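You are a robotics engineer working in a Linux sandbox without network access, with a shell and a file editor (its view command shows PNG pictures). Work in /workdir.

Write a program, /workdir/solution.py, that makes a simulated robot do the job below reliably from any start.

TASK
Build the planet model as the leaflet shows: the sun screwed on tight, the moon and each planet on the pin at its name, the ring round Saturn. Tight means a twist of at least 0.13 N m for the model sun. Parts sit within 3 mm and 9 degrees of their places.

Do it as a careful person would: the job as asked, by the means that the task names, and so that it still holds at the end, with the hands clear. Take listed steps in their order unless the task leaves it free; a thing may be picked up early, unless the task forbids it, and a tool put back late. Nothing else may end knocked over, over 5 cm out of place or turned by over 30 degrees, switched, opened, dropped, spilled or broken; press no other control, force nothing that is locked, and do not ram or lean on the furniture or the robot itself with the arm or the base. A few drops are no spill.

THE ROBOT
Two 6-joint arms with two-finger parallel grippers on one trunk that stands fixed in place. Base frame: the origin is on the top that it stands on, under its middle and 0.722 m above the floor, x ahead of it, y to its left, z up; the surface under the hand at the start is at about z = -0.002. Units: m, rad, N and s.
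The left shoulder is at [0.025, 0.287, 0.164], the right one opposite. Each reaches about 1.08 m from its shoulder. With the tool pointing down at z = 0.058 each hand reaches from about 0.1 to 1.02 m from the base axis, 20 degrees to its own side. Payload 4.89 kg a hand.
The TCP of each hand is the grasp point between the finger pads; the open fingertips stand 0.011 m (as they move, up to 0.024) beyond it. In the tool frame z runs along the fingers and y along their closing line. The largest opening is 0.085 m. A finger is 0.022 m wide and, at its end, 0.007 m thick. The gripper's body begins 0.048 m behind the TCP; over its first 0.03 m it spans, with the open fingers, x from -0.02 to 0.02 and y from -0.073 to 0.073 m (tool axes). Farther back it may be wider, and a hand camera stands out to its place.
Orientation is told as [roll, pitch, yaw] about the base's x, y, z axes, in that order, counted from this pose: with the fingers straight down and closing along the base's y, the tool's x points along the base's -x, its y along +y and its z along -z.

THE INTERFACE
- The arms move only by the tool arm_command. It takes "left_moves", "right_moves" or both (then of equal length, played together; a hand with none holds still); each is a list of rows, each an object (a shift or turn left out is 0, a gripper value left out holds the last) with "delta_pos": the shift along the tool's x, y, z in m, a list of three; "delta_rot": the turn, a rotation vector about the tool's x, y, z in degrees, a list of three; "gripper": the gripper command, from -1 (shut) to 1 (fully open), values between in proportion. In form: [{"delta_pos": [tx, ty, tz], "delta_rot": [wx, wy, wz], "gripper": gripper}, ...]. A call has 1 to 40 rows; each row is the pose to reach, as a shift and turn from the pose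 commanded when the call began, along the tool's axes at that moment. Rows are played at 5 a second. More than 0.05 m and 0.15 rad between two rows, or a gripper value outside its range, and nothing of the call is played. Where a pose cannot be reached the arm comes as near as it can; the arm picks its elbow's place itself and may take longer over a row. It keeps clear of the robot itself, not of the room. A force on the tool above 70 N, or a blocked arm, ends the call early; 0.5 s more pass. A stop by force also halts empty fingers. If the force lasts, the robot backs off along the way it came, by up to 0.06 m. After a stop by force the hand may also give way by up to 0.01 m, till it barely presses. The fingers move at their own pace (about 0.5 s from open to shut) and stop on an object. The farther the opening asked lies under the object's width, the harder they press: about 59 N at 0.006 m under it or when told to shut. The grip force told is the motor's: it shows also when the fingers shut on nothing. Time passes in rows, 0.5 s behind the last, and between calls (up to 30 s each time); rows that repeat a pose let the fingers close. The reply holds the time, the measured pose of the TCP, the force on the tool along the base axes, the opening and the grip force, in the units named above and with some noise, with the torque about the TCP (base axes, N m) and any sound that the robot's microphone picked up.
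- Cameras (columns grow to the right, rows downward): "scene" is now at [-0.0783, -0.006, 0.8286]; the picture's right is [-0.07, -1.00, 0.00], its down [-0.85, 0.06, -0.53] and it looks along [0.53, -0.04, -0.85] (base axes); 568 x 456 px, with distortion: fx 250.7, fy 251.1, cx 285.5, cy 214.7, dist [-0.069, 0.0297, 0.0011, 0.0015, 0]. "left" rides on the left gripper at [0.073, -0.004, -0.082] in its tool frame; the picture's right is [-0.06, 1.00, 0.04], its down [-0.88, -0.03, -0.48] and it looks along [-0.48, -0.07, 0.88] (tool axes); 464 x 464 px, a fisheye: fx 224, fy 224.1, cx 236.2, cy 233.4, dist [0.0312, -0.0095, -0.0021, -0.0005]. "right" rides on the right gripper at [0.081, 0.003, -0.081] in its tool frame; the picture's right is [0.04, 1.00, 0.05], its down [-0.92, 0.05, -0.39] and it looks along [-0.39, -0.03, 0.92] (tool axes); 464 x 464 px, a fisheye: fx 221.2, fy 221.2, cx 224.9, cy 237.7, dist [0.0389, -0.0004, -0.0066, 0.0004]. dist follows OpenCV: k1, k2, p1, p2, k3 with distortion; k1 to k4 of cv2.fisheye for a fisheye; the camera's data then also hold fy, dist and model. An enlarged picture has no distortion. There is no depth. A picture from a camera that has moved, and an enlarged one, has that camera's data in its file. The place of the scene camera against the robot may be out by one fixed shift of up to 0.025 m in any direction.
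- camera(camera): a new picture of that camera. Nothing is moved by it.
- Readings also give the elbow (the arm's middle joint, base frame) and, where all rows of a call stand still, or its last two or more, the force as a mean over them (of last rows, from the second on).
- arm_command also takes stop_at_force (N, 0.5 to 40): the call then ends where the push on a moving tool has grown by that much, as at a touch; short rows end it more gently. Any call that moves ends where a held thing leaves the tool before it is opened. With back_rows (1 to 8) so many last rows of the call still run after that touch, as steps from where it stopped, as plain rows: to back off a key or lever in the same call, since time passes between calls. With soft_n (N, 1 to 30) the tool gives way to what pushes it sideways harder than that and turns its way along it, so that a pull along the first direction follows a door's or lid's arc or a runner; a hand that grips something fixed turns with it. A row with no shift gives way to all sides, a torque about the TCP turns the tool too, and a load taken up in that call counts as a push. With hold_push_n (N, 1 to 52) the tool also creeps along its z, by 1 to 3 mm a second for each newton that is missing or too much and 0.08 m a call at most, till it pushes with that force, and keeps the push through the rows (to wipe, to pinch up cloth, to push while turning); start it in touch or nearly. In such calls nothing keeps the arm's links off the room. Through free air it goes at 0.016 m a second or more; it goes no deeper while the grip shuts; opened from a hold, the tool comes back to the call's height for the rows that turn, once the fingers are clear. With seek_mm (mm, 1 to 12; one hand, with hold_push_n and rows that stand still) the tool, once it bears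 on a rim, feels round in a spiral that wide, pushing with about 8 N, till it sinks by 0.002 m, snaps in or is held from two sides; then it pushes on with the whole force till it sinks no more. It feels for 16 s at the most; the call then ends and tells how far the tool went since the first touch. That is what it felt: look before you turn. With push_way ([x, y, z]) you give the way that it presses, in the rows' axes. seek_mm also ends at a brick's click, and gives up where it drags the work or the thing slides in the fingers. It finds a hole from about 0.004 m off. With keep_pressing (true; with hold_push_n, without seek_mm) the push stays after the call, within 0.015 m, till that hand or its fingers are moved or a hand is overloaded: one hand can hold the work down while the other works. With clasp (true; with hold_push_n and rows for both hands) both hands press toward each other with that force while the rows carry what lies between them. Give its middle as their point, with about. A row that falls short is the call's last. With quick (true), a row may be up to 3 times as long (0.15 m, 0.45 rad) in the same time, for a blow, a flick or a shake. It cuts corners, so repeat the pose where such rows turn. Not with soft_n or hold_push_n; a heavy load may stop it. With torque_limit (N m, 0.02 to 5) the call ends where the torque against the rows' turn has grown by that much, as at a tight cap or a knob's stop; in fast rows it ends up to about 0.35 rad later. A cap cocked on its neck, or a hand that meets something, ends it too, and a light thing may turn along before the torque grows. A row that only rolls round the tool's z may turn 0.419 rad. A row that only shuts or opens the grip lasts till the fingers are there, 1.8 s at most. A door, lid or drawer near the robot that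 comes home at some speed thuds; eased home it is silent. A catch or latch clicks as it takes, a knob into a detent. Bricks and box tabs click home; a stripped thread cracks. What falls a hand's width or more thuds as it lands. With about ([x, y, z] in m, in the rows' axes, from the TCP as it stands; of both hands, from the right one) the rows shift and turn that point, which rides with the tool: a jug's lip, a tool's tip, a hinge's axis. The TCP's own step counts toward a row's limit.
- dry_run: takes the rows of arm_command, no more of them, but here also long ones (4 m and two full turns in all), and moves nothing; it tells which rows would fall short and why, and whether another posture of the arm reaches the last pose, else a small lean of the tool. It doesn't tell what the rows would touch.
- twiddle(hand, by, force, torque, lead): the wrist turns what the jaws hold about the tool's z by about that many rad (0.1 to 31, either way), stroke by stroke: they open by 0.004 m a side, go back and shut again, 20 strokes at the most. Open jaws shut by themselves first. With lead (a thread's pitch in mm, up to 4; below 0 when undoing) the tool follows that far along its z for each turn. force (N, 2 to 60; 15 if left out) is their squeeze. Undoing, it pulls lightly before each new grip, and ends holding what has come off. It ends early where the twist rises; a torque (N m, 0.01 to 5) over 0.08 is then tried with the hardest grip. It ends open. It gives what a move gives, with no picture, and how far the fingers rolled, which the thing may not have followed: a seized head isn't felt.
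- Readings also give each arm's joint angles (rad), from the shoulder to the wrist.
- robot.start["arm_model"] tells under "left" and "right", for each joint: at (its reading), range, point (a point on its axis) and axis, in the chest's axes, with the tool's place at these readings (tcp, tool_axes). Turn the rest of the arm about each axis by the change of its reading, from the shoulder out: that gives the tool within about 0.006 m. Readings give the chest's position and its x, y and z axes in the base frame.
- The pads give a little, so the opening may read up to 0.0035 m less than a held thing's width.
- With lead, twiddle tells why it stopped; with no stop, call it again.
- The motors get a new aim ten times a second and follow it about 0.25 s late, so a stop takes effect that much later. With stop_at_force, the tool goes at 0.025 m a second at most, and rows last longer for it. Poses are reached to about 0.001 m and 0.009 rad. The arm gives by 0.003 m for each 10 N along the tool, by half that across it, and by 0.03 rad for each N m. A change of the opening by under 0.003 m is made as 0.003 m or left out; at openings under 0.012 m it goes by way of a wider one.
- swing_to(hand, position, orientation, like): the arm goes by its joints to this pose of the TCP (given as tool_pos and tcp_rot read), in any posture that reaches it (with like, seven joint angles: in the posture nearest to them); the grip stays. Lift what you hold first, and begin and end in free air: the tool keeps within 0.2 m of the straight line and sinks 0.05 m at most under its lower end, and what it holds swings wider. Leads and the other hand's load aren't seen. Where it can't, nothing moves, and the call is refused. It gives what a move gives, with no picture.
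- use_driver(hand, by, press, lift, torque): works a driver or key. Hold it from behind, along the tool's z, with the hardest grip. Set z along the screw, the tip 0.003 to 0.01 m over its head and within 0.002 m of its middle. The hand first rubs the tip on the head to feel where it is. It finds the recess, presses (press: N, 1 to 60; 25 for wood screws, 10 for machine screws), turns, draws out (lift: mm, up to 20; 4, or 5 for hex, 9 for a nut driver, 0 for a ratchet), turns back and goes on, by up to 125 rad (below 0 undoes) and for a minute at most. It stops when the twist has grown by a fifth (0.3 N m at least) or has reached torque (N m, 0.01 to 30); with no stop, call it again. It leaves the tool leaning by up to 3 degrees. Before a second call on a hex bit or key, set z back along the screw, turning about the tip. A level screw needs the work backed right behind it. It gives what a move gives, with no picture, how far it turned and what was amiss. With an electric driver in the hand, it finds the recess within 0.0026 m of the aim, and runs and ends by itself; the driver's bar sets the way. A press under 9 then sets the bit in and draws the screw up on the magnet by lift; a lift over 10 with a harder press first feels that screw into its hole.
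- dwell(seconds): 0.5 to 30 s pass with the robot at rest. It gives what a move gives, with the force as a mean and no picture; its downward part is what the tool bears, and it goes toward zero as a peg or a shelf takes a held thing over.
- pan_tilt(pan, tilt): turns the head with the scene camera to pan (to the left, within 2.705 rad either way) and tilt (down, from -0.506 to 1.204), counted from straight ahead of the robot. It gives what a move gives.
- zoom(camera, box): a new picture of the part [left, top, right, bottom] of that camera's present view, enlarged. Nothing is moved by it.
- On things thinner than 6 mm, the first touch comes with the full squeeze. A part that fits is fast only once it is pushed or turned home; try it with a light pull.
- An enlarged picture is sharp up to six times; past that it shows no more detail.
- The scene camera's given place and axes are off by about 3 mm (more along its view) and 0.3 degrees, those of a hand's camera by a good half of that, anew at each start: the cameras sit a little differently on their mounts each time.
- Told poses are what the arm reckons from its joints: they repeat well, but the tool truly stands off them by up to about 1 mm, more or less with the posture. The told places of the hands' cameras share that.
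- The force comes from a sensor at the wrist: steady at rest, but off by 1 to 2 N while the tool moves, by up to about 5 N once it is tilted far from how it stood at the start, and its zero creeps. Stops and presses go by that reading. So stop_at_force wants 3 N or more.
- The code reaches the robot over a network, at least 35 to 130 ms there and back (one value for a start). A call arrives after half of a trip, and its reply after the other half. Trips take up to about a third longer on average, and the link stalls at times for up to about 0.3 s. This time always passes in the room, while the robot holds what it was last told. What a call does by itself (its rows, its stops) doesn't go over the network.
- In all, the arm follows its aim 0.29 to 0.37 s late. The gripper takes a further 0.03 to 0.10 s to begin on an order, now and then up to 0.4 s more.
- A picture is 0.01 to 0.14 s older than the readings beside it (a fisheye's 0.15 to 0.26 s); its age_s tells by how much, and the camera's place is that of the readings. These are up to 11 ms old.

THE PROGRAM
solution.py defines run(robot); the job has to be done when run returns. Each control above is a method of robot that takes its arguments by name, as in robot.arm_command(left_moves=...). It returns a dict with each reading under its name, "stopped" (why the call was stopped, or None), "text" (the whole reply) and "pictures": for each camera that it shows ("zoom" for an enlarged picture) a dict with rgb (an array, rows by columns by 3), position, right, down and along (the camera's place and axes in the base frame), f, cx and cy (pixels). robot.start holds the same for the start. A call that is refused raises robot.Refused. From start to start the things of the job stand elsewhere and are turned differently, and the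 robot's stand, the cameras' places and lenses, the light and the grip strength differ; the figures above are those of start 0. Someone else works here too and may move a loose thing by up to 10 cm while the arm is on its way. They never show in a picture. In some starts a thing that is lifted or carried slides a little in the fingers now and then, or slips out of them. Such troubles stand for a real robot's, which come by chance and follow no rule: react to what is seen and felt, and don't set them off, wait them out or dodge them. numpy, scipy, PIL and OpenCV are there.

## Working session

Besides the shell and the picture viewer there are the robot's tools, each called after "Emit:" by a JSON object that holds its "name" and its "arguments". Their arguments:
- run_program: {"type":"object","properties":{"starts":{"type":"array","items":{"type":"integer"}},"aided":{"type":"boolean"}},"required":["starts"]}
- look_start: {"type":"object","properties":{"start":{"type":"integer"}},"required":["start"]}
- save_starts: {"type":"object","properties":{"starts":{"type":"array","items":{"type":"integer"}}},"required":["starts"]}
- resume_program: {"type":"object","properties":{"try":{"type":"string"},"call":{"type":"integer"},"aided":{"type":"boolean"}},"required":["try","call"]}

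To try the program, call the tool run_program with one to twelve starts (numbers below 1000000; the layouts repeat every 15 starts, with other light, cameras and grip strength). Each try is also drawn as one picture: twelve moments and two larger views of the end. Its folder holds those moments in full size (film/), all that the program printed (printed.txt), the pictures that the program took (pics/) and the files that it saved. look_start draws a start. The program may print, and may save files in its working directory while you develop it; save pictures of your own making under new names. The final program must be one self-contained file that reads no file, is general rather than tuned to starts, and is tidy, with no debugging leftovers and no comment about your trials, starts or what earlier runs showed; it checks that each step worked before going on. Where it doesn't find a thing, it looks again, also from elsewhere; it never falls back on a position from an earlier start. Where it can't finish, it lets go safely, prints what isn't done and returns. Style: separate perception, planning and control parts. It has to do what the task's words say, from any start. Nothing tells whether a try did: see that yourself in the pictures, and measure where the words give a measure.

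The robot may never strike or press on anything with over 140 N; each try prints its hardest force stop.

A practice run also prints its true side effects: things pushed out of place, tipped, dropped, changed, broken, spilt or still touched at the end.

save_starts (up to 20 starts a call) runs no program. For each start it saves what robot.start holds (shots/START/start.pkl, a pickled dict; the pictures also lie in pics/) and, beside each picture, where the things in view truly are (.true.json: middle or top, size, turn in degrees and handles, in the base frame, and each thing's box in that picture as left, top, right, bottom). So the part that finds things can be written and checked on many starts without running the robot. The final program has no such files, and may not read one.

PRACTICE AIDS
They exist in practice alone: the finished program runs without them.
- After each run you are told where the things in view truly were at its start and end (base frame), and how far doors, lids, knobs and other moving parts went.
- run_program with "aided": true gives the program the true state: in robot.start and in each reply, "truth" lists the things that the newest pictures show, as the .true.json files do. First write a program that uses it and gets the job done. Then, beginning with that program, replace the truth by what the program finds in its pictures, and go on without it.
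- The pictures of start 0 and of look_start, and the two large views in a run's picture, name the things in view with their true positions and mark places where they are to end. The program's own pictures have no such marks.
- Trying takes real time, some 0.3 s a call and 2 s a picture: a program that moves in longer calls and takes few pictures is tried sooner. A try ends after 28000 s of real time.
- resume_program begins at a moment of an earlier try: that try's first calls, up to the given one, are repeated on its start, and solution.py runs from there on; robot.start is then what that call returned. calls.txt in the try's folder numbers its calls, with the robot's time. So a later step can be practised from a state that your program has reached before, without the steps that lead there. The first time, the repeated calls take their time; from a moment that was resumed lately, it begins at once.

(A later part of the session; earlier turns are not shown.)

Emit:
{"name": "run_program", "arguments": {"starts": [30,31,32,33,35,36,38,39,40,41,42,43], "aided": true}}

```text
start 30: the program ran to its end; ended at 910 s after 425 calls; force stops 0; side effects: none; picture: runs/017_start30/film.png
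truly, at the start (base frame, m): model mercury middle [0.608, -0.243, 0.021], turned 45.0 degrees; model venus middle [0.351, 0.07, 0.024], turned -82.0 degrees; model earth middle [0.593, -0.322, 0.025], turned 155.0 degrees; model moon middle [0.235, 0.115, 0.019], turned 24.0 degrees; model mars middle [0.676, -0.327, 0.022], turned -71.0 degrees; long rod middle [0.511, -0.341, 0.049], turned 27.0 degrees; model jupiter middle [0.315, 0.114, 0.034], turned 70.0 degrees; long rod middle [0.207, 0.031, 0.049], turned -94.0 degrees; model saturn middle [0.641, -0.283, 0.03], turned 129.0 degrees; planet ring middle [0.289, 0.049, 0.016], turned -65.0 degrees; short rod middle [0.541, -0.377, 0.036], turned 153.0 degrees; model uranus middle [0.56, -0.282, 0.027], turned -149.0 degrees; short rod middle [0.237, -0.006, 0.036], turned 173.0 degrees; model neptune middle [0.277, 0.161, 0.026], turned -135.0 degrees; model sun middle [0.636, -0.386, 0.03], turned -135.0 degrees; planet model base middle [0.417, -0.137, 0.028], turned 129.0 degrees
truly, at the end (base frame, m): model mercury middle [0.495, -0.166, 0.05], turned 37.0 degrees; model venus middle [0.414, -0.205, 0.053], turned -82.0 degrees; model earth middle [0.452, -0.135, 0.054], turned 178.0 degrees; model moon middle [0.462, -0.091, 0.048], turned 75.0 degrees; model mars middle [0.383, -0.162, 0.052], turned -70.0 degrees; long rod middle [0.421, -0.083, 0.05], turned 27.0 degrees; model jupiter middle [0.421, -0.083, 0.102], turned 71.0 degrees; long rod middle [0.342, -0.111, 0.05], turned -93.0 degrees; model saturn middle [0.342, -0.111, 0.098], turned 129.0 degrees; planet ring middle [0.342, -0.111, 0.098], turned -65.0 degrees; short rod middle [0.313, -0.053, 0.038], turned 154.0 degrees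; model uranus middle [0.384, -0.03, 0.07], turned -164.0 degrees; short rod middle [0.384, -0.03, 0.038], turned 174.0 degrees; model neptune middle [0.313, -0.053, 0.069], turned -135.0 degrees; model sun middle [0.491, -0.227, 0.066], turned -71.0 degrees; planet model base middle [0.418, -0.138, 0.028], turned 129.0 degrees

start 31: the program ran to its end; ended at 902 s after 417 calls; force stops 0; side effects: none; picture: runs/017_start31/film.png
truly, at the start (base frame, m): model mercury middle [0.23, 0.123, 0.014], turned 36.0 degrees; model venus middle [0.629, -0.311, 0.017], turned 70.0 degrees; model earth middle [0.354, 0.083, 0.018], turned 11.0 degrees; model moon middle [0.64, -0.228, 0.013], turned 151.0 degrees; model mars middle [0.716, -0.311, 0.016], turned -155.0 degrees; long rod middle [0.206, 0.034, 0.043], turned 139.0 degrees; model jupiter middle [0.314, 0.126, 0.028], turned 136.0 degrees; long rod middle [0.239, -0.002, 0.043], turned 108.0 degrees; model saturn middle [0.676, -0.268, 0.024], turned -99.0 degrees; planet ring middle [0.29, 0.058, 0.009], turned -61.0 degrees; short rod middle [0.545, -0.335, 0.03], turned 112.0 degrees; model uranus middle [0.593, -0.271, 0.02], turned -33.0 degrees; short rod middle [0.578, -0.371, 0.03], turned -91.0 degrees; model neptune middle [0.271, 0.173, 0.02], turned 41.0 degrees; model sun middle [0.661, -0.381, 0.024], turned 56.0 degrees; leaflet middle [0.291, -0.387, 0.123], turned 133.0 degrees
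truly, at the end (base frame, m): model mercury middle [0.518, -0.154, 0.045], turned 111.0 degrees; model venus middle [0.435, -0.2, 0.048], turned 92.0 degrees; model earth middle [0.471, -0.125, 0.049], turned 11.0 degrees; model moon middle [0.479, -0.079, 0.043], turned 152.0 degrees; model mars middle [0.4, -0.157, 0.046], turned -155.0 degrees; long rod middle [0.354, -0.107, 0.045], turned 139.0 degrees; model jupiter middle [0.436, -0.072, 0.099], turned 136.0 degrees; long rod middle [0.435, -0.072, 0.045], turned 107.0 degrees; model saturn middle [0.354, -0.107, 0.095], turned -99.0 degrees; planet ring middle [0.354, -0.107, 0.095], turned -61.0 degrees; short rod middle [0.394, -0.02, 0.032], turned 113.0 degrees; model uranus middle [0.394, -0.02, 0.066], turned -41.0 degrees; short rod middle [0.32, -0.048, 0.032], turned -92.0 degrees; model neptune middle [0.32, -0.049, 0.065], turned 27.0 degrees; model sun middle [0.516, -0.218, 0.062], turned -91.0 degrees; planet model base middle [0.436, -0.13, 0.022], turned 132.0 degrees

start 32: the program ran to its end; ended at 921 s after 409 calls; force stops 0; side effects: none; picture: runs/017_start32/film.png
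truly, at the start (base frame, m): model mercury middle [0.301, 0.116, 0.019], turned -8.0 degrees; model venus middle [0.67, -0.346, 0.023], turned -161.0 degrees; model earth middle [0.422, 0.067, 0.024], turned -95.0 degrees; model moon middle [0.686, -0.264, 0.018], turned 165.0 degrees; model mars middle [0.757, -0.352, 0.021], turned 60.0 degrees; long rod middle [0.584, -0.364, 0.049], turned -36.0 degrees; model jupiter middle [0.385, 0.114, 0.033], turned 96.0 degrees; long rod middle [0.301, -0.01, 0.049], turned -88.0 degrees; model saturn middle [0.72, -0.306, 0.029], turned 129.0 degrees; planet ring middle [0.358, 0.047, 0.014], turned 136.0 degrees; short rod middle [0.27, 0.028, 0.035], turned 141.0 degrees; model uranus middle [0.636, -0.304, 0.026], turned 44.0 degrees; short rod middle [0.615, -0.403, 0.035], turned -167.0 degrees; model neptune middle [0.345, 0.164, 0.025], turned -91.0 degrees; model sun middle [0.664, -0.427, 0.029], turned 74.0 degrees; leaflet middle [0.282, -0.334, 0.128], turned 135.0 degrees
truly, at the end (base frame, m): model mercury middle [0.567, -0.181, 0.05], turned -8.0 degrees; model venus middle [0.483, -0.222, 0.053], turned -162.0 degrees; model earth middle [0.522, -0.149, 0.054], turned -95.0 degrees; model moon middle [0.534, -0.103, 0.048], turned 165.0 degrees; model mars middle [0.45, -0.176, 0.052], turned 60.0 degrees; long rod middle [0.491, -0.093, 0.051], turned -37.0 degrees; model jupiter middle [0.491, -0.094, 0.105], turned 96.0 degrees; long rod middle [0.407, -0.122, 0.051], turned -88.0 degrees; model saturn middle [0.407, -0.123, 0.101], turned 125.0 degrees; planet ring middle [0.359, 0.051, 0.016], turned 135.0 degrees; short rod middle [0.377, -0.062, 0.037], turned 141.0 degrees; model uranus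 middle [0.453, -0.039, 0.071], turned 44.0 degrees; short rod middle [0.453, -0.038, 0.037], turned -168.0 degrees; model neptune middle [0.377, -0.062, 0.07], turned -91.0 degrees; model sun middle [0.562, -0.246, 0.067], turned 103.0 degrees; planet model base middle [0.487, -0.152, 0.027], turned 129.0 degrees
the rod of Saturn is not where it was
the hand has no room to set the ring down

start 33: the program ran to its end; ended at 974 s after 427 calls; force stops 0; side effects: none; picture: runs/017_start33/film.png
truly, at the start (base frame, m): model mercury middle [0.207, 0.142, 0.019], turned -22.0 degrees; model venus middle [0.642, -0.237, 0.022], turned -49.0 degrees; model earth middle [0.331, 0.117, 0.023], turned -101.0 degrees; model moon middle [0.643, -0.155, 0.017], turned 5.0 degrees; model mars middle [0.726, -0.227, 0.02], turned -52.0 degrees; long rod middle [0.192, 0.053, 0.047], turned -133.0 degrees; model jupiter middle [0.683, -0.19, 0.032], turned -129.0 degrees; long rod middle [0.229, 0.021, 0.047], turned -131.0 degrees; model saturn middle [0.288, 0.155, 0.028], turned 60.0 degrees; planet ring middle [0.273, 0.086, 0.013], turned 135.0 degrees; short rod middle [0.562, -0.269, 0.034], turned 163.0 degrees; model uranus middle [0.241, 0.196, 0.024], turned -172.0 degrees; short rod middle [0.599, -0.301, 0.034], turned -85.0 degrees; model neptune middle [0.602, -0.202, 0.024], turned -119.0 degrees; model sun middle [0.682, -0.316, 0.028], turned -111.0 degrees; leaflet middle [0.18, -0.216, 0.128], turned 137.0 degrees
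truly, at the end (base frame, m): model mercury middle [0.516, -0.096, 0.048], turned -23.0 degrees; model venus middle [0.441, -0.149, 0.051], turned -49.0 degrees; model earth middle [0.468, -0.072, 0.052], turned -162.0 degrees; model moon middle [0.471, -0.027, 0.047], turned 5.0 degrees; model mars middle [0.402, -0.112, 0.05], turned -52.0 degrees; long rod middle [0.352, -0.067, 0.049], turned -127.0 degrees; model jupiter middle [0.427, -0.024, 0.102], turned -130.0 degrees; long rod middle [0.428, -0.025, 0.049], turned -124.0 degrees; model saturn middle [0.316, -0.189, 0.013], turned -67.0 degrees; planet ring middle [0.352, -0.054, 0.025], turned 133.0 degrees; short rod middle [0.381, 0.022, 0.036], turned 164.0 degrees; model uranus middle [0.381, 0.022, 0.069], turned -179.0 degrees; short rod middle [0.313, -0.014, 0.036], turned -84.0 degrees; model neptune middle [0.314, -0.014, 0.068], turned -119.0 degrees; model sun middle [0.522, -0.158, 0.065], turned -46.0 degrees; planet model base middle [0.434, -0.081, 0.026], turned 139.0 degrees
Saturn is not where it was
Saturn is not where it was

start 35: the program did not end by itself; ended at 82 s after 44 calls; force stops 0; side effects: none; picture: runs/017_start35/film.png
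truly, at the start (base frame, m): model mercury middle [0.311, 0.083, 0.015], turned 146.0 degrees; model venus middle [0.423, 0.032, 0.018], turned -72.0 degrees; model earth middle [0.638, -0.37, 0.019], turned 6.0 degrees; model moon middle [0.657, -0.293, 0.013], turned -56.0 degrees; model mars middle [0.719, -0.38, 0.016], turned 3.0 degrees; long rod middle [0.555, -0.383, 0.042], turned -107.0 degrees; model jupiter middle [0.39, 0.077, 0.027], turned 53.0 degrees; long rod middle [0.278, 0.002, 0.042], turned 28.0 degrees; model saturn middle [0.687, -0.334, 0.023], turned 126.0 degrees; planet ring middle [0.36, 0.015, 0.01], turned 149.0 degrees; short rod middle [0.305, -0.036, 0.03], turned -72.0 degrees; model uranus middle [0.608, -0.328, 0.02], turned -170.0 degrees; short rod middle [0.583, -0.421, 0.03], turned -92.0 degrees; model neptune middle [0.355, 0.126, 0.02], turned -155.0 degrees; model sun middle [0.642, -0.424, 0.024], turned -13.0 degrees; leaflet middle [0.224, -0.32, 0.124], turned 119.0 degrees
truly, at the end (base frame, m): model mercury middle [0.311, 0.083, 0.015], turned 146.0 degrees; model venus middle [0.423, 0.032, 0.018], turned -72.0 degrees; model earth middle [0.638, -0.37, 0.019], turned 6.0 degrees; model moon middle [0.657, -0.293, 0.013], turned -56.0 degrees; model mars middle [0.719, -0.38, 0.016], turned 3.0 degrees; long rod middle [0.555, -0.383, 0.042], turned -107.0 degrees; model jupiter middle [0.39, 0.077, 0.027], turned 53.0 degrees; long rod middle [0.278, 0.002, 0.042], turned 28.0 degrees; model saturn middle [0.687, -0.334, 0.023], turned 126.0 degrees; planet ring middle [0.36, 0.015, 0.01], turned 149.0 degrees; short rod middle [0.305, -0.036, 0.03], turned -72.0 degrees; model uranus middle [0.608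, -0.328, 0.02], turned -170.0 degrees; short rod middle [0.583, -0.421, 0.03], turned -92.0 degrees; model neptune middle [0.355, 0.126, 0.02], turned -155.0 degrees; model sun middle [0.642, -0.424, 0.024], turned -13.0 degrees; planet model base middle [0.476, -0.177, 0.022], turned 126.0 degrees

start 36: the program ran to its end; ended at 904 s after 423 calls; force stops 0; side effects: none; picture: runs/017_start36/film.png
truly, at the start (base frame, m): model mercury middle [0.214, 0.105, 0.02], turned 31.0 degrees; model venus middle [0.335, 0.083, 0.023], turned -25.0 degrees; model earth middle [0.246, 0.157, 0.024], turned -35.0 degrees; model moon middle [0.642, -0.171, 0.019], turned 175.0 degrees; model mars middle [0.724, -0.239, 0.022], turned -103.0 degrees; long rod middle [0.603, -0.313, 0.048], turned 78.0 degrees; model jupiter middle [0.292, 0.119, 0.033], turned 58.0 degrees; long rod middle [0.239, -0.011, 0.048], turned 149.0 degrees; model saturn middle [0.682, -0.204, 0.029], turned -6.0 degrees; planet ring middle [0.278, 0.052, 0.015], turned 135.0 degrees; short rod middle [0.567, -0.284, 0.035], turned 123.0 degrees; model uranus middle [0.604, -0.218, 0.026], turned 151.0 degrees; short rod middle [0.203, 0.018, 0.035], turned -167.0 degrees; model neptune middle [0.643, -0.25, 0.026], turned 92.0 degrees; model sun middle [0.685, -0.307, 0.03], turned 122.0 degrees; planet model base middle [0.438, -0.105, 0.028], turned 140.0 degrees
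truly, at the end (base frame, m): model mercury middle [0.519, -0.118, 0.049], turned 31.0 degrees; model venus middle [0.448, -0.17, 0.052], turned -24.0 degrees; model earth middle [0.471, -0.096, 0.053], turned -88.0 degrees; model moon middle [0.473, -0.051, 0.048], turned 173.0 degrees; model mars middle [0.41, -0.135, 0.051], turned -111.0 degrees; long rod middle [0.36, -0.094, 0.049], turned 78.0 degrees; model jupiter middle [0.433, -0.051, 0.101], turned 58.0 degrees; long rod middle [0.432, -0.051, 0.049], turned 149.0 degrees; model saturn middle [0.361, -0.093, 0.097], turned -6.0 degrees; planet ring middle [0.361, -0.093, 0.096], turned 135.0 degrees; short rod middle [0.386, -0.007, 0.037], turned 115.0 degrees; model uranus middle [0.387, -0.007, 0.069], turned 143.0 degrees; short rod middle [0.321, -0.043, 0.037], turned -159.0 degrees; model neptune middle [0.322, -0.043, 0.068], turned 84.0 degrees; model sun middle [0.526, -0.178, 0.065], turned 23.0 degrees; planet model base middle [0.439, -0.105, 0.028], turned 140.0 degrees

start 38: the program ran to its end; ended at 827 s after 436 calls; force stops 0; side effects: none; picture: runs/017_start38/film.png
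truly, at the start (base frame, m): model mercury middle [0.244, 0.147, 0.016], turned 134.0 degrees; model venus middle [0.598, -0.245, 0.019], turned -139.0 degrees; model earth middle [0.634, -0.285, 0.02], turned 59.0 degrees; model moon middle [0.645, -0.203, 0.015], turned 142.0 degrees; model mars middle [0.719, -0.286, 0.018], turned 39.0 degrees; long rod middle [0.55, -0.308, 0.045], turned -76.0 degrees; model jupiter middle [0.326, 0.149, 0.03], turned 132.0 degrees; long rod middle [0.219, 0.059, 0.045], turned 100.0 degrees; model saturn middle [0.68, -0.243, 0.026], turned 132.0 degrees; planet ring middle [0.303, 0.082, 0.011], turned 122.0 degrees; short rod middle [0.251, 0.023, 0.032], turned -131.0 degrees; model uranus middle [0.284, 0.196, 0.022], turned 168.0 degrees; short rod middle [0.582, -0.344, 0.032], turned -51.0 degrees; model neptune middle [0.365, 0.106, 0.022], turned 162.0 degrees; model sun middle [0.639, -0.349, 0.026], turned -168.0 degrees; leaflet middle [0.266, -0.338, 0.125], turned 135.0 degrees
truly, at the end (base frame, m): model mercury middle [0.525, -0.124, 0.046], turned -151.0 degrees; model venus middle [0.445, -0.169, 0.049], turned -138.0 degrees; model earth middle [0.479, -0.095, 0.05], turned 74.0 degrees; model moon middle [0.487, -0.05, 0.045], turned 127.0 degrees; model mars middle [0.409, -0.128, 0.048], turned 39.0 degrees; long rod middle [0.444, -0.043, 0.047], turned -77.0 degrees; model jupiter middle [0.444, -0.043, 0.1], turned 132.0 degrees; long rod middle [0.364, -0.078, 0.047], turned 100.0 degrees; model saturn middle [0.364, -0.078, 0.096], turned 133.0 degrees; planet ring middle [0.364, -0.079, 0.096], turned 123.0 degrees; short rod middle [0.331, -0.02, 0.034], turned -131.0 degrees; model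 uranus middle [0.403, 0.008, 0.067], turned 158.0 degrees; short rod middle [0.402, 0.008, 0.034], turned -52.0 degrees; model neptune middle [0.33, -0.02, 0.066], turned 147.0 degrees; model sun middle [0.524, -0.188, 0.063], turned -72.0 degrees; planet model base middle [0.444, -0.101, 0.024], turned 133.0 degrees
Earth does not sit in its place

start 39: the program ran to its end; ended at 821 s after 423 calls; force stops 0; side effects: none; picture: runs/017_start39/film.png
truly, at the start (base frame, m): model mercury middle [0.623, -0.172, 0.022], turned -16.0 degrees; model venus middle [0.701, -0.249, 0.025], turned -24.0 degrees; model earth middle [0.331, 0.115, 0.026], turned -145.0 degrees; model moon middle [0.21, 0.148, 0.021], turned 144.0 degrees; model mars middle [0.617, -0.253, 0.024], turned 1.0 degrees; long rod middle [0.537, -0.281, 0.05], turned 148.0 degrees; model jupiter middle [0.29, 0.155, 0.035], turned 135.0 degrees; long rod middle [0.224, 0.027, 0.05], turned -54.0 degrees; model saturn middle [0.661, -0.209, 0.031], turned 135.0 degrees; planet ring middle [0.27, 0.088, 0.017], turned 129.0 degrees; short rod middle [0.19, 0.06, 0.037], turned 124.0 degrees; model uranus middle [0.246, 0.199, 0.028], turned 29.0 degrees; short rod middle [0.57, -0.314, 0.037], turned -64.0 degrees; model neptune middle [0.58, -0.217, 0.028], turned 5.0 degrees; model sun middle [0.646, -0.34, 0.032], turned 27.0 degrees; leaflet middle [0.201, -0.256, 0.131], turned 138.0 degrees
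truly, at the end (base frame, m): model mercury middle [0.503, -0.106, 0.052], turned -94.0 degrees; model venus middle [0.426, -0.154, 0.055], turned -1.0 degrees; model earth middle [0.456, -0.08, 0.056], turned -147.0 degrees; model moon middle [0.461, -0.034, 0.05], turned -142.0 degrees; model mars middle [0.39, -0.114, 0.053], turned 9.0 degrees; long rod middle [0.342, -0.068, 0.052], turned 148.0 degrees; model jupiter middle [0.419, -0.031, 0.105], turned 136.0 degrees; long rod middle [0.419, -0.031, 0.052], turned -54.0 degrees; model saturn middle [0.342, -0.068, 0.101], turned 135.0 degrees; planet ring middle [0.342, -0.068, 0.1], turned 132.0 degrees; short rod middle [0.307, -0.013, 0.039], turned 124.0 degrees; model uranus middle [0.376, 0.019, 0.072], turned -2.0 degrees; short rod middle [0.377, 0.019, 0.039], turned -64.0 degrees; model neptune middle [0.307, -0.013, 0.071], turned -2.0 degrees; model sun middle [0.505, -0.168, 0.068], turned 159.0 degrees; planet model base middle [0.422, -0.087, 0.03], turned 135.0 degrees
Saturn is not where it was

start 40: the program ran to its end; ended at 879 s after 420 calls; force stops 0; side effects: none; picture: runs/017_start40/film.png
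truly, at the start (base frame, m): model mercury middle [0.142, 0.175, 0.023], turned -157.0 degrees; model venus middle [0.585, -0.21, 0.027], turned 15.0 degrees; model earth middle [0.269, 0.149, 0.028], turned -159.0 degrees; model moon middle [0.586, -0.127, 0.022], turned 134.0 degrees; model mars middle [0.67, -0.2, 0.025], turned 85.0 degrees; long rod middle [0.504, -0.243, 0.052], turned 41.0 degrees; model jupiter middle [0.225, 0.188, 0.037], turned 139.0 degrees; long rod middle [0.541, -0.275, 0.052], turned 68.0 degrees; model saturn middle [0.626, -0.162, 0.033], turned 139.0 degrees; planet ring middle [0.209, 0.118, 0.018], turned 148.0 degrees; short rod middle [0.165, 0.052, 0.039], turned 31.0 degrees; model uranus middle [0.177, 0.23, 0.029], turned 1.0 degrees; model neptune middle [0.544, -0.174, 0.029], turned 36.0 degrees; model sun middle [0.594, -0.297, 0.033], turned 3.0 degrees; planet model base middle [0.373, -0.051, 0.031], turned 139.0 degrees; green work board middle [0.389, -0.033, 0.012], turned 139.0 degrees
truly, at the end (base frame, m): model mercury middle [0.458, -0.067, 0.054], turned -158.0 degrees; model venus middle [0.382, -0.121, 0.057], turned 15.0 degrees; model earth middle [0.408, -0.042, 0.058], turned 140.0 degrees; model moon middle [0.411, 0.004, 0.052], turned -157.0 degrees; model mars middle [0.342, -0.083, 0.055], turned 78.0 degrees; model jupiter middle [0.368, 0.005, 0.108], turned 139.0 degrees; long rod middle [0.291, -0.037, 0.054], turned 69.0 degrees; model saturn middle [0.291, -0.037, 0.104], turned 139.0 degrees; planet ring middle [0.292, -0.038, 0.104], turned 148.0 degrees; short rod middle [0.251, 0.017, 0.041], turned 39.0 degrees; model uranus middle [0.321, 0.053, 0.074], turned 1.0 degrees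; short rod middle [0.321, 0.053, 0.041], turned 75.0 degrees; model neptune middle [0.252, 0.017, 0.074], turned 28.0 degrees; model sun middle [0.464, -0.13, 0.07], turned -152.0 degrees; planet model base middle [0.374, -0.052, 0.031], turned 139.0 degrees; green work board middle [0.389, -0.033, 0.012], turned 139.0 degrees

start 41: the program ran to its end; ended at 937 s after 418 calls; force stops 0; side effects: none; picture: runs/017_start41/film.png
truly, at the start (base frame, m): model mercury middle [0.256, 0.133, 0.017], turned -8.0 degrees; model venus middle [0.712, -0.282, 0.02], turned -67.0 degrees; model earth middle [0.373, 0.094, 0.021], turned -13.0 degrees; model moon middle [0.641, -0.203, 0.015], turned -179.0 degrees; model mars middle [0.63, -0.281, 0.018], turned -129.0 degrees; long rod middle [0.55, -0.303, 0.044], turned 34.0 degrees; model jupiter middle [0.675, -0.241, 0.03], turned -86.0 degrees; long rod middle [0.232, 0.049, 0.044], turned -39.0 degrees; model saturn middle [0.335, 0.136, 0.026], turned -115.0 degrees; planet ring middle [0.314, 0.07, 0.012], turned -32.0 degrees; short rod middle [0.581, -0.338, 0.032], turned 118.0 degrees; model uranus middle [0.295, 0.181, 0.023], turned 110.0 degrees; short rod middle [0.263, 0.014, 0.032], turned 133.0 degrees; model neptune middle [0.596, -0.243, 0.022], turned 45.0 degrees; model sun middle [0.639, -0.349, 0.026], turned -17.0 degrees; leaflet middle [0.225, -0.286, 0.127], turned 119.0 degrees
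truly, at the end (base frame, m): model mercury middle [0.525, -0.131, 0.046], turned -91.0 degrees; model venus middle [0.447, -0.173, 0.049], turned -67.0 degrees; model earth middle [0.481, -0.103, 0.05], turned -13.0 degrees; model moon middle [0.49, -0.059, 0.044], turned -179.0 degrees; model mars middle [0.414, -0.132, 0.047], turned -121.0 degrees; long rod middle [0.448, -0.053, 0.046], turned 35.0 degrees; model jupiter middle [0.448, -0.053, 0.097], turned -86.0 degrees; long rod middle [0.371, -0.085, 0.046], turned -39.0 degrees; model saturn middle [0.371, -0.085, 0.093], turned -114.0 degrees; planet ring middle [0.371, -0.086, 0.093], turned -32.0 degrees; short rod middle [0.409, -0.003, 0.034], turned 119.0 degrees; model uranus middle [0.409, -0.003, 0.065], turned 95.0 degrees; short rod middle [0.339, -0.03, 0.034], turned 133.0 degrees; model neptune middle [0.339, -0.03, 0.065], turned 30.0 degrees; model sun middle [0.524, -0.192, 0.062], turned -160.0 degrees; planet model base middle [0.448, -0.108, 0.024], turned 132.0 degrees

start 42: the program did not end by itself; ended at 82 s after 44 calls; force stops 0; side effects: none; picture: runs/017_start42/film.png
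truly, at the start (base frame, m): model mercury middle [0.255, 0.111, 0.016], turned 15.0 degrees; model venus middle [0.69, -0.361, 0.019], turned -27.0 degrees; model earth middle [0.299, 0.156, 0.02], turned -119.0 degrees; model moon middle [0.623, -0.272, 0.014], turned -83.0 degrees; model mars middle [0.604, -0.352, 0.017], turned 151.0 degrees; long rod middle [0.222, 0.026, 0.044], turned 36.0 degrees; model jupiter middle [0.337, 0.106, 0.029], turned 127.0 degrees; long rod middle [0.251, -0.013, 0.044], turned -47.0 degrees; model saturn middle [0.655, -0.315, 0.025], turned 127.0 degrees; planet ring middle [0.308, 0.04, 0.01], turned -63.0 degrees; short rod middle [0.519, -0.368, 0.031], turned 108.0 degrees; model uranus middle [0.572, -0.31, 0.022], turned -62.0 degrees; short rod middle [0.548, -0.407, 0.031], turned -167.0 degrees; model neptune middle [0.372, 0.06, 0.021], turned 137.0 degrees; model sun middle [0.605, -0.434, 0.025], turned -17.0 degrees; planet model base middle [0.432, -0.156, 0.023], turned 127.0 degrees
truly, at the end (base frame, m): model mercury middle [0.255, 0.111, 0.016], turned 15.0 degrees; model venus middle [0.69, -0.361, 0.019], turned -27.0 degrees; model earth middle [0.299, 0.156, 0.02], turned -119.0 degrees; model moon middle [0.623, -0.272, 0.014], turned -83.0 degrees; model mars middle [0.604, -0.352, 0.017], turned 151.0 degrees; long rod middle [0.222, 0.026, 0.044], turned 36.0 degrees; model jupiter middle [0.337, 0.106, 0.029], turned 127.0 degrees; long rod middle [0.251, -0.013, 0.044], turned -47.0 degrees; model saturn middle [0.655, -0.315, 0.025], turned 127.0 degrees; planet ring middle [0.308, 0.04, 0.01], turned -63.0 degrees; short rod middle [0.519, -0.368, 0.031], turned 108.0 degrees; model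 uranus middle [0.572, -0.31, 0.022], turned -62.0 degrees; short rod middle [0.548, -0.407, 0.031], turned -167.0 degrees; model neptune middle [0.372, 0.06, 0.021], turned 137.0 degrees; model sun middle [0.605, -0.434, 0.025], turned -17.0 degrees; planet model base middle [0.432, -0.156, 0.023], turned 127.0 degrees

start 43: the program ran to its end; ended at 903 s after 428 calls; force stops 0; side effects: none; picture: runs/017_start43/film.png
truly, at the start (base frame, m): model mercury middle [0.189, 0.176, 0.017], turned -118.0 degrees; model venus middle [0.318, 0.151, 0.021], turned 175.0 degrees; model earth middle [0.645, -0.212, 0.022], turned 0.0 degrees; model moon middle [0.645, -0.127, 0.016], turned -87.0 degrees; model mars middle [0.733, -0.201, 0.019], turned 112.0 degrees; long rod middle [0.563, -0.247, 0.047], turned -53.0 degrees; model jupiter middle [0.273, 0.19, 0.031], turned -34.0 degrees; long rod middle [0.213, 0.05, 0.047], turned 0.0 degrees; model saturn middle [0.687, -0.162, 0.027], turned 140.0 degrees; planet ring middle [0.258, 0.117, 0.012], turned 130.0 degrees; short rod middle [0.175, 0.083, 0.033], turned -172.0 degrees; model uranus middle [0.603, -0.176, 0.023], turned -133.0 degrees; short rod middle [0.601, -0.279, 0.033], turned 73.0 degrees; model neptune middle [0.223, 0.232, 0.023], turned -101.0 degrees; model sun middle [0.672, -0.267, 0.027], turned -142.0 degrees; leaflet middle [0.222, -0.27, 0.126], turned 132.0 degrees
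truly, at the end (base frame, m): model mercury middle [0.51, -0.068, 0.048], turned 175.0 degrees; model venus middle [0.434, -0.125, 0.051], turned 174.0 degrees; model earth middle [0.46, -0.045, 0.052], turned -53.0 degrees; model moon middle [0.462, 0.003, 0.047], turned -19.0 degrees; model mars middle [0.392, -0.086, 0.05], turned 119.0 degrees; long rod middle [0.418, 0.004, 0.049], turned -53.0 degrees; model jupiter middle [0.418, 0.004, 0.104], turned -34.0 degrees; long rod middle [0.339, -0.041, 0.049], turned 1.0 degrees; model saturn middle [0.34, -0.041, 0.099], turned 139.0 degrees; planet ring middle [0.339, -0.041, 0.099], turned 130.0 degrees; short rod middle [0.369, 0.052, 0.035], turned -157.0 degrees; model uranus middle [0.369, 0.052, 0.069], turned -133.0 degrees; short rod middle [0.299, 0.014, 0.035], turned 73.0 degrees; model neptune middle [0.299, 0.014, 0.069], turned -109.0 degrees; model sun middle [0.517, -0.133, 0.065], turned -180.0 degrees; planet model base middle [0.425, -0.054, 0.025], turned 140.0 degrees
Mars does not sit in its place
```

```bash
cd /workdir; for r in runs/017_*; do echo "== $r"; grep -n "SLID\|TROUBLE\|thud\|heard" $r/log.txt | awk '{$1=$1};1' | cut -c1-150 | uniq -f1 | head -30; done; tail -5 runs/017_start35/log.txt runs/017_start42/log.txt runs/017_start35/printed.txt| cut -c1-200
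```

```text
== runs/017_start30
== runs/017_start31
== runs/017_start32
199: TROUBLE Mercury is not where it was
386: TROUBLE Mars is not where it was
692: TROUBLE the rod of Saturn is not where it was
698:#347 786.1 arm_c 1 [405.4, -118.7, 210.7] F [0.0, 0.1, -0.3] w 84.8 T -0.05 heard: thud
825: TROUBLE the hand has no room to set the ring down
== runs/017_start33
707: TROUBLE Saturn is not where it was
854:#422 961.3 arm_c 1 [351.4, -66.8, 210.6] F [0.0, -0.2, 0.1] w 85.3 T -0.01 heard: thud
== runs/017_start35
== runs/017_start36
137: SLID model sun [1.4, -0.5, 9.2] 0 -> [0.5, 0.9, 9.3] 0
145: SLID model sun [1.2, -0.2, 9.7] 0 -> [-0.7, 0.5, 8.9] 0
636: TROUBLE Jupiter is not where it was
== runs/017_start38
342: TROUBLE Earth does not sit in its place
== runs/017_start39
224: SLID model mercury [0.2, 0.1, 14.2] 0 -> [0.2, -0.3, 12.0] 1
230: TROUBLE Mercury is not where it was
684: SLID model saturn [0.4, 0.3, 11.5] 0 -> [0.4, 0.5, 13.8] 0
851: TROUBLE Saturn is not where it was
857:#418 810.0 arm_c 1 [342.2, -69.3, 214.6] F [-0.1, -0.8, -0.6] w 85.3 T -0.01 heard: thud
== runs/017_start40
== runs/017_start41
150: SLID model sun [-0.8, -1.0, 8.1] 0 -> [0.1, 0.5, 8.3] 0
158: SLID model sun [0.1, -1.0, 8.1] 0 -> [-0.6, 0.9, 7.8] 0
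== runs/017_start42
== runs/017_start43
130: SLID model sun [2.1, 0.7, 10.2] 0 -> [1.1, -0.6, 9.1] 0
139: SLID model sun [-0.9, 1.2, 8.0] 0 -> [-0.9, -0.6, 8.0] 0
164: SLID model sun [-0.6, 0.5, 8.0] 0 -> [0.9, -0.5, 8.2] 0
225: TROUBLE Mercury is not where it was
369: SLID model moon [0.9, 0.6, 18.5] 0 -> [-0.6, 1.6, 18.5] 0
429: TROUBLE Mars does not sit in its placetail: option used in invalid context -- 5
```

```bash
cd /workdir; L(){ sed -n "$2p" runs/$1/log.txt | awk '{$1=$1};1' | cut -c1-170; echo; }; for s in 35 42; do tail -n 18 runs/017_start$s/log.txt | cut -c1-150|grep -v "Seen"; tail -n 5 runs/017_start$s/printed.txt; done; L 017_start33 695,716; L 017_start39 213,246;  L 017_start39 674,706
```

```text
> survey
  #27 52.8 arm_c 25 [571.4, -288.6, 170.8] F [-0.1, 0.5, -0.4] w 85.3 T 0.01
  #28 53.9 dwell [571.4, -288.6, 170.9] F [-0.2, 0.2, -0.4] w 85.3 T 0.0
  #30 59.2 arm_c 22 [572.4, -289.7, 170.5] F [0.0, 0.0, 0.0] w 85.3 T -0.02
  #31 60.3 dwell [572.4, -289.7, 170.5] F [0.1, 0.2, -0.3] w 85.3 T -0.01
  #33 64.1 arm_c 14 [572.0, -289.6, 170.2] F [-0.1, 0.4, -0.1] w 85.3 T 0.0
  #34 65.2 dwell [572.0, -289.6, 170.2] F [-0.1, 0.4, -0.1] w 85.3 T 0.0
  #36 68.9 arm_c 14 [349.9, 45.4, 170.1] F [0.4, 0.1, -0.2] w 85.3 T 0.01
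  #37 70.1 dwell [350.1, 45.2, 170.1] F [0.4, 0.0, -0.1] w 85.3 T 0.0
  #39 73.8 arm_c 14 [349.4, 45.3, 171.0] F [0.1, 0.2, 0.0] w 85.3 T 0.02
  #40 74.9 dwell [349.4, 45.3, 171.0] F [0.3, 0.1, 0.0] w 85.3 T 0.01
  #42 80.5 arm_c 23 [348.9, 44.4, 170.4] F [-0.4, 0.4, 0.2] w 85.3 T 0.01
  #43 81.6 dwell [348.9, 44.4, 170.4] F [-0.1, 0.3, 0.1] w 85.3 T 0.0
  #24 42.1 arm_c 33 [429.9, -153.5, 100.0] F [0.3, 0.0, 0.1] w 85.3 T 0.0
  #25 43.1 dwell [429.9, -153.5, 100.0] F [0.3, -0.1, 0.0] w 85.3 T 0.0
  = calibrate (v1,v3,v4,v5,v6,v7) Base([429.7, -153.3, 19.8],127.04,0.9666) -> (Base([430.9, -154.5, 19.8],127.09,0.9662),[0.4, -0.7, 0.1, -1.8, 3.3, 
  = find_board (v0,v2) Base([430.9, -154.5, 19.8],127.09,0.9662) -> Slab([453.0, -137.2, 0.5],128.00) (0.4s)
> survey
  #27 53.2 arm_c 26 [565.2, -296.1, 170.1] F [-0.1, 0.4, 0.1] w 85.3 T 0.0
  #28 54.3 dwell [565.2, -296.1, 170.1] F [-0.2, 0.2, 0.1] w 85.3 T 0.0
  #30 59.7 arm_c 23 [567.9, -295.5, 170.6] F [-0.1, -0.1, -0.3] w 85.3 T -0.02
  #31 60.8 dwell [567.9, -295.5, 170.6] F [-0.4, 0.0, -0.4] w 85.3 T -0.01
  #33 64.4 arm_c 14 [567.1, -295.5, 171.1] F [0.3, -0.3, 0.3] w 85.3 T 0.0
  #34 65.4 dwell [567.1, -295.5, 171.1] F [0.2, -0.4, 0.5] w 85.3 T 0.01
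  #36 69.5 arm_c 16 [292.3, 71.2, 167.7] F [0.2, 0.0, 0.1] w 85.3 T 0.0
  #37 70.5 dwell [292.4, 71.0, 167.7] F [0.3, 0.1, 0.0] w 85.3 T -0.01
  #39 74.2 arm_c 14 [291.1, 70.0, 171.3] F [0.5, -0.2, 0.3] w 85.3 T 0.01
  #40 75.2 dwell [291.1, 70.0, 171.3] F [0.5, 0.1, 0.6] w 85.3 T 0.0
  #42 80.6 arm_c 23 [291.1, 70.0, 170.8] F [0.1, -0.1, 0.6] w 85.3 T -0.03
  #43 81.7 dwell [291.1, 70.0, 170.8] F [0.5, -0.2, 0.6] w 85.3 T -0.02
#352 815.9 arm_c 5 hold=14 seek=3 [350.7, -69.8, 117.3] F [0.4, -0.6, 10.6] w 41.6 T 0.01 the left tool went since the first touch: [-0.0014, -0.0017, -0.0001]
TRUTH long rod [0.351, -0.068, 0.048] tilt 2 yaw -134.0 [0.008, 0.089]
#353 818.4 arm_c 7 hold=14 [350.5, -69.8, 117.2] F [0.4, -0.7, 14.7] w 41.6 T 0.01
> let_go Saturn
#354 820.7 arm_c 1 [350.4, -69.6, 117.6] F [0.2, -0.7, 0.8] w 53.6 T 0.01
TRUTH long rod [0.352, -0.067, 0.049] tilt 0 yaw -136.0 [0.008, 0.089]
TRUTH model saturn [0.312, -0.189, 0.013] tilt 138 yaw -71.0 [-0.017, 0.043]
#355 822.5 arm_c 4 [350.3, -69.5, 161.4] F [-0.3, 0.1, -0.3] w 53.6 T -0.01
TRUTH model saturn [0.316, -0.189, 0.013] tilt 127 yaw -67.0 [-0.016, 0.041]
> look_again Saturn 0.004
#356 823.9 dwell [350.4, -69.5, 161.2] F [-0.5, -0.4, 0.2] w 53.6 T -0.02
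= find_part (v76) Saturn .. 0.001 -> None (0.0s)
TROUBLE Saturn is not where it was
TROUBLE Saturn is not where it was
TROUBLE Saturn is not where it was
#358 825.8 arm_c 2 [350.6, -69.5, 211.3] F [-0.1, -0.7, 0.3] w 53.6 T -0.01
#360 827.7 arm_c 1 [350.5, -69.3, 211.3] F [-0.6, -0.7, 0.2] w 85.3 T -0.01
#361 835.4 arm_c 33 [351.1, -68.5, 296.9] F [0.0, -0.8, -0.1] w 85.3 T 0.01
#362 836.8 dwell [351.1, -68.5, 296.8] F [0.0, -0.4, -0.1] w 85.3 T 0.0
> mount Uranus
> pick Uranus
= grasp Uranus -> Pose([240.1, 195.5, 37.2],0.00,0) (0.4s)

#137 344.6 dwell [623.2, -172.2, 36.2] F [0.0, -0.1, 0.6] w 28.1 T -0.02
= find_part (v23) Mercury .. 0.001 -> Seen([623.2, -172.1, 21.6],[0.0, 0.0, 1.0],0.83) (0.1s)
< look_again [-0.2, 0.1, 0.0]
#139 345.9 arm_c 1 [623.2, -172.2, 36.2] F [0.1, -0.3, 0.6] w 16.8 T -0.01
HELD model mercury [0.2, 0.1, 14.2] 0
#140 347.7 arm_c 5 [623.3, -172.3, 54.3] F [0.2, -0.9, -0.3] w 16.8 T -0.04
< pick Hold([0.0, -0.0, 14.6],[-0.002, 0.007, -1.0])
> place Mercury Hold([0.0, -0.0, 14.6],[-0.002, 0.007, -1.0])
> carry Mercury Hold([0.0, -0.0, 14.6],[-0.002, 0.007, -1.0]) [500.3, -105.4, 51.0]
= setting Mercury Hold([0.0, -0.0, 14.6],[-0.002, 0.007, -1.0]) Pose([623.3, -172.3, 54.3],0.00,0) [500.3, -105.4, 51.0] -> Pose([500.3, -105.4, 65.7],-1.31,0) (0.2s)
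#141 352.0 arm_c 17 [500.2, -105.0, 115.0] F [-0.2, -0.8, 0.2] w 16.8 T 0.0
SLID model mercury [0.2, 0.1, 14.2] 0 -> [0.2, -0.3, 12.0] 1
> check_hold Mercury Hold([0.0, -0.0, 14.6],[-0.002, 0.007, -1.0])
> look_again Mercury 0.006
#142 353.1 dwell [500.1, -105.1, 114.7] F [-0.4, -0.8, 0.1] w 16.8 T 0.0
TRUTH model mercury [0.5, -0.105, 0.103] tilt 1 yaw -94.0 [0.095, 0.111]
= find_part (v24) Mercury .. 0.001 -> None (0.1s)
TROUBLE Mercury is not where it was
< check_hold Hold([0.0, -0.0, 14.6],[-0.002, 0.007, -1.0])
< carry (Pose([500.3, -105.4, 65.7],-1.31,0),Hold([0.0, -0.0, 14.6],[-0.002, 0.007, -1.0]))
> look_at_seat Mercury
= track_base v25 Base([419.3, -86.5, 26.6],135.92,0.9508) (sun) -> Base([420.6, -85.8, 26.6],135.65,0.9508) (0.2s)
< look_at_seat [501.5, -105.1, 51.1]
#145 355.1 arm_c 4 [501.3, -105.0, 77.7] F [0.5, -0.9, 0.4] w 16.8 T 0.0
#146 358.2 arm_c 12 stop=7.0 [501.2, -104.7, 63.9] F [-0.1, -0.6, 0.5] w 16.8 T 0.0
#147 360.4 arm_c 7 hold=14 [501.7, -105.0, 63.7] F [-3.1, 2.6, 13.9] w 16.8 T 0.0
> let_go Mercury
#148 362.0 arm_c 1 [501.7, -105.0, 63.6] F [0.2, -0.8, -0.1] w 28.8 T 0.0
TRUTH model mercury [0.502, -0.105, 0.052] tilt 0 yaw -94.0 [0.044, 0.06]
#149 363.5 arm_c 4 [501.7, -104.7, 107.4] F [0.2, -0.7, -0.6] w 28.8 T 0.0
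> look_again Mercury 0.004
#150 364.6 dwell [501.7, -104.7, 107.2] F [0.5, -0.7, -0.4] w 28.8 T -0.01
= find_part (v26) Mercury .. 0.001 -> Seen([502.3, -105.7, 51.1],[0.0, 0.0, 1.0],0.87) (0.1s)
< look_again [0.8, -0.6, 0.0]

= find_part (v73) Saturn .. 0.001 -> Seen([661.2, -209.2, 29.8],[-0.008, -0.0, 1.0],0.89) (0.1s)
< look_again [-0.2, 0.1, 0.0]
#343 692.6 arm_c 1 [661.4, -209.3, 42.5] F [0.2, -1.0, 0.7] w 40.8 T -0.01
HELD model saturn [0.4, 0.3, 11.5] 0
#344 694.4 arm_c 5 [661.4, -209.5, 60.3] F [-0.4, -1.2, -1.2] w 40.8 T -0.02
< pick Hold([0.1, 0.1, 12.6],[0.003, 0.003, -1.0])
> place Saturn Hold([0.1, 0.1, 12.6],[0.003, 0.003, -1.0])
> carry Saturn Hold([0.1, 0.1, 12.6],[0.003, 0.003, -1.0]) [341.7, -68.4, 99.8]
= setting Saturn Hold([0.1, 0.1, 12.6],[0.003, 0.003, -1.0]) Pose([661.4, -209.5, 60.3],0.00,0) [341.7, -68.4, 99.8] -> Pose([341.9, -68.5, 112.4],0.00,0) (0.4s)
#345 698.8 arm_c 16 [341.4, -68.5, 161.8] F [0.3, -0.4, 0.3] w 40.8 T -0.02
SLID model saturn [0.4, 0.3, 11.5] 0 -> [0.4, 0.5, 13.8] 0
> check_hold Saturn Hold([0.1, 0.1, 12.6],[0.003, 0.003, -1.0])
> look_again Saturn 0.006
#346 699.8 dwell [341.4, -68.5, 161.7] F [0.6, -0.5, 0.5] w 40.8 T -0.02
TRUTH model saturn [0.341, -0.068, 0.148] tilt 0 yaw 135.0 [0.131, 0.165]
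= find_part (v74) Saturn .. 0.001 -> Seen([339.2, -68.2, 149.2],[0.001, -0.006, 1.0],0.79) (0.1s)
< look_again [-2.0, 0.2, -0.0]
< check_hold Hold([0.1, 0.1, 12.6],[0.003, 0.003, -1.0])
< carry (Pose([341.9, -68.5, 112.4],0.00,0),Hold([0.1, 0.1, 12.6],[0.003, 0.003, -1.0]))
> look_at_seat Saturn
> look_again the rod of Saturn 0.005
#348 701.0 dwell [341.4, -68.5, 161.7] F [0.3, -0.5, 0.4] w 40.8 T -0.01
= find_part (v75) the rod of Saturn .. 0.001 -> Seen([341.8, -67.9, 74.2],[0.002, 0.001, 1.0],0.95) (0.1s)
< look_again [0.2, 0.4, 0.0]
< look_at_seat [341.8, -67.9, 99.8]
#350 702.6 arm_c 3 [341.5, -67.4, 130.0] F [0.8, -0.3, 0.4] w 40.8 T 0.0
#351 703.5 arm_c 1 [342.5, -68.9, 129.9] F [0.4, -0.1, 0.4] w 40.8 T -0.01
#352 704.5 arm_c 1 [342.6, -67.7, 131.0] F [0.3, -0.6, 0.0] w 40.8 T -0.01
#353 705.4 arm_c 1 [341.4, -67.6, 130.7] F [0.5, -1.1, -0.3] w 40.8 T -0.01
#354 709.7 arm_c 17 stop=7.0 [342.2, -68.9, 114.2] F [0.1, -0.9, 1.9] w 40.8 T 0.0 stopped in row 17 FORCE
#355 711.8 arm_c 7 hold=14 [342.1, -69.3, 113.8] F [0.1, 0.2, 14.6] w 40.8 T 0.0
TRUTH long rod [0.342, -0.069, 0.052] tilt 0 yaw 148.0 [0.012, 0.092]
> let_go Saturn
```

```bash
cd /workdir; L(){ sed -n "$2p" runs/$1/log.txt | awk '{$1=$1};1' | cut -c1-170; echo; }; L 017_start38 322,344; L 017_start43 412,430; L 017_start32 686,693; L 017_start32 810,826
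```

```text
< carry (Pose([478.5, -98.9, 64.8],-2.62,3),Hold([-0.7, -0.0, 14.3],[0.054, 0.0, -0.999]))
> look_at_seat Earth
= track_base v35 Base([443.4, -103.1, 21.6],131.96,0.9665) (sun,Mercury,Venus) -> Base([443.2, -102.7, 21.6],131.79,0.9665) (0.1s)
< look_at_seat [478.4, -98.5, 50.5]
#189 408.4 arm_c 4 [478.7, -98.4, 76.5] F [0.0, -0.4, 0.4] w 25.7 T 0.01
#190 410.8 arm_c 12 stop=7.0 [478.3, -99.2, 71.5] F [-0.2, 0.1, -0.3] w 25.7 T -0.01 stopped in row 9 FORCE
#191 428.5 arm_c 5 hold=14 seek=3 [478.2, -95.2, 64.9] F [-7.5, -0.1, 9.0] w 25.7 T 0.01 the left tool went since the first touch: [-0.0001, 0.0038, -0.0001]
TRUTH model mercury [0.525, -0.124, 0.046] tilt 0 yaw -151.0 [0.038, 0.055]
TRUTH model venus [0.444, -0.169, 0.049] tilt 0 yaw -138.0 [0.038, 0.061]
TRUTH model sun [0.524, -0.187, 0.063] tilt 0 yaw -72.0 [0.038, 0.088]
TRUTH planet model base [0.444, -0.101, 0.024] tilt 0 yaw 133.0 [0.001, 0.047]
#192 430.7 arm_c 7 hold=14 [478.4, -95.3, 64.9] F [-9.2, 1.6, 13.5] w 25.7 T 0.01
> let_go Earth
#193 432.2 arm_c 1 [478.4, -95.3, 64.8] F [0.1, -0.4, -0.5] w 36.7 T 0.0
TRUTH model earth [0.479, -0.095, 0.05] tilt 0 yaw 74.0 [0.038, 0.063]
#194 433.8 arm_c 4 [479.5, -94.5, 108.9] F [-0.1, -0.4, -0.4] w 36.7 T -0.01
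> look_again Earth 0.004
#195 434.9 dwell [479.6, -94.6, 108.9] F [0.0, -0.3, -0.4] w 36.7 T -0.01
= find_part (v36) Earth .. 0.001 -> Seen([478.8, -95.3, 50.5],[0.0, 0.0, 1.0],0.92) (0.1s)
< look_again [0.5, 3.2, -0.0]
TROUBLE Earth does not sit in its place
TROUBLE Earth does not sit in its place
#197 436.2 arm_c 2 [479.8, -94.8, 158.6] F [0.1, -0.4, -0.5] w 36.7 T -0.01

#225 500.8 arm_c 12 stop=7.0 [396.0, -84.4, 71.1] F [0.4, -0.2, -1.1] w 21.2 T -0.01 stopped in row 8 FORCE
#226 508.8 arm_c 5 hold=14 seek=3 [392.3, -84.9, 64.5] F [1.6, -0.3, 0.0] w 21.2 T 0.0 the left tool went since the first touch: [-0.0035, -0.0003, 0.0] stopped in row 5 
TRUTH model mercury [0.51, -0.068, 0.048] tilt 0 yaw 175.0 [0.04, 0.057]
TRUTH model venus [0.433, -0.124, 0.051] tilt 0 yaw 174.0 [0.04, 0.063]
TRUTH model earth [0.459, -0.045, 0.052] tilt 0 yaw -53.0 [0.04, 0.065]
TRUTH model moon [0.462, 0.003, 0.047] tilt 0 yaw -19.0 [0.04, 0.053]
TRUTH model sun [0.517, -0.133, 0.065] tilt 0 yaw -180.0 [0.04, 0.091]
TRUTH planet model base [0.424, -0.054, 0.025] tilt 0 yaw 140.0 [0.002, 0.049]
#227 511.3 arm_c 7 hold=14 [392.5, -85.1, 64.5] F [-1.7, 2.9, 13.6] w 21.2 T -0.01
> let_go Mars
#228 513.1 arm_c 1 [392.4, -85.1, 64.5] F [0.8, 0.0, -0.6] w 32.8 T 0.0
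TRUTH model mars [0.392, -0.086, 0.05] tilt 0 yaw 119.0 [0.04, 0.06]
#229 514.9 arm_c 4 [392.3, -85.1, 107.8] F [0.2, 0.2, -1.0] w 32.8 T -0.01
> look_again Mars 0.004
#230 516.3 dwell [392.3, -85.1, 107.6] F [0.1, 0.1, -1.5] w 32.8 T -0.01
= find_part (v46) Mars .. 0.001 -> Seen([392.8, -85.9, 50.2],[0.0, 0.0, 1.0],0.92) (0.1s)
< look_again [-3.3, -0.8, -0.0]
TROUBLE Mars does not sit in its place
TROUBLE Mars does not sit in its place

< check_hold Hold([-0.2, -0.5, 12.1],[0.306, 0.003, -0.952])
< carry (Pose([405.5, -119.5, 111.3],1.96,18),Hold([-0.2, -0.5, 12.1],[0.306, 0.003, -0.952]))
> look_at_seat Saturn
> look_again the rod of Saturn 0.005
#343 782.2 dwell [405.2, -118.7, 160.6] F [-0.2, 0.3, 0.5] w 41.6 T -0.01
= find_part (v75) the rod of Saturn .. 0.001 -> None (0.1s)
TROUBLE the rod of Saturn is not where it was
TROUBLE the rod of Saturn is not where it was

> look_again the ring 0.008
#395 897.7 dwell [357.2, 46.1, 77.3] F [-1.2, 0.1, 0.3] w 68.4 T -0.03
= find_part (v88) the ring .. 0.001 -> Seen([357.9, 46.7, 13.6],[-0.014, -0.0, 1.0],0.96) (0.1s)
< look_again [0.3, 0.2, 0.0]
#397 901.4 arm_c 11 stop=7.0 [357.4, 46.7, 27.9] F [-0.8, 0.2, 0.5] w 68.4 T -0.01
> look_again the ring 0.004
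#398 902.7 dwell [357.5, 46.7, 27.9] F [-0.9, 0.6, 0.2] w 68.4 T 0.0
= find_part (v89) the ring .. 0.001 -> Seen([357.9, 46.7, 13.6],[-0.008, -0.001, 1.0],0.94) (0.1s)
< look_again [0.0, -0.0, 0.0]
#400 905.3 arm_c 1 [357.5, 46.7, 28.0] F [-1.0, 0.6, 0.2] w 56.8 T -0.01
HELD planet ring [-0.5, -0.8, 14.0] 0
#401 907.3 arm_c 5 [357.7, 46.6, 45.0] F [-1.1, 0.3, -0.6] w 56.8 T -0.05
< pick Hold([-0.4, -0.1, 14.3],[-0.0, 0.005, -1.0])
> place the ring Hold([-0.4, -0.1, 14.3],[-0.0, 0.005, -1.0])
> carry the ring Hold([-0.4, -0.1, 14.3],[-0.0, 0.005, -1.0]) [720.6, -305.5, 27.5]
TROUBLE the hand has no room to set the ring down
TROUBLE the hand has no room to set the ring down
```

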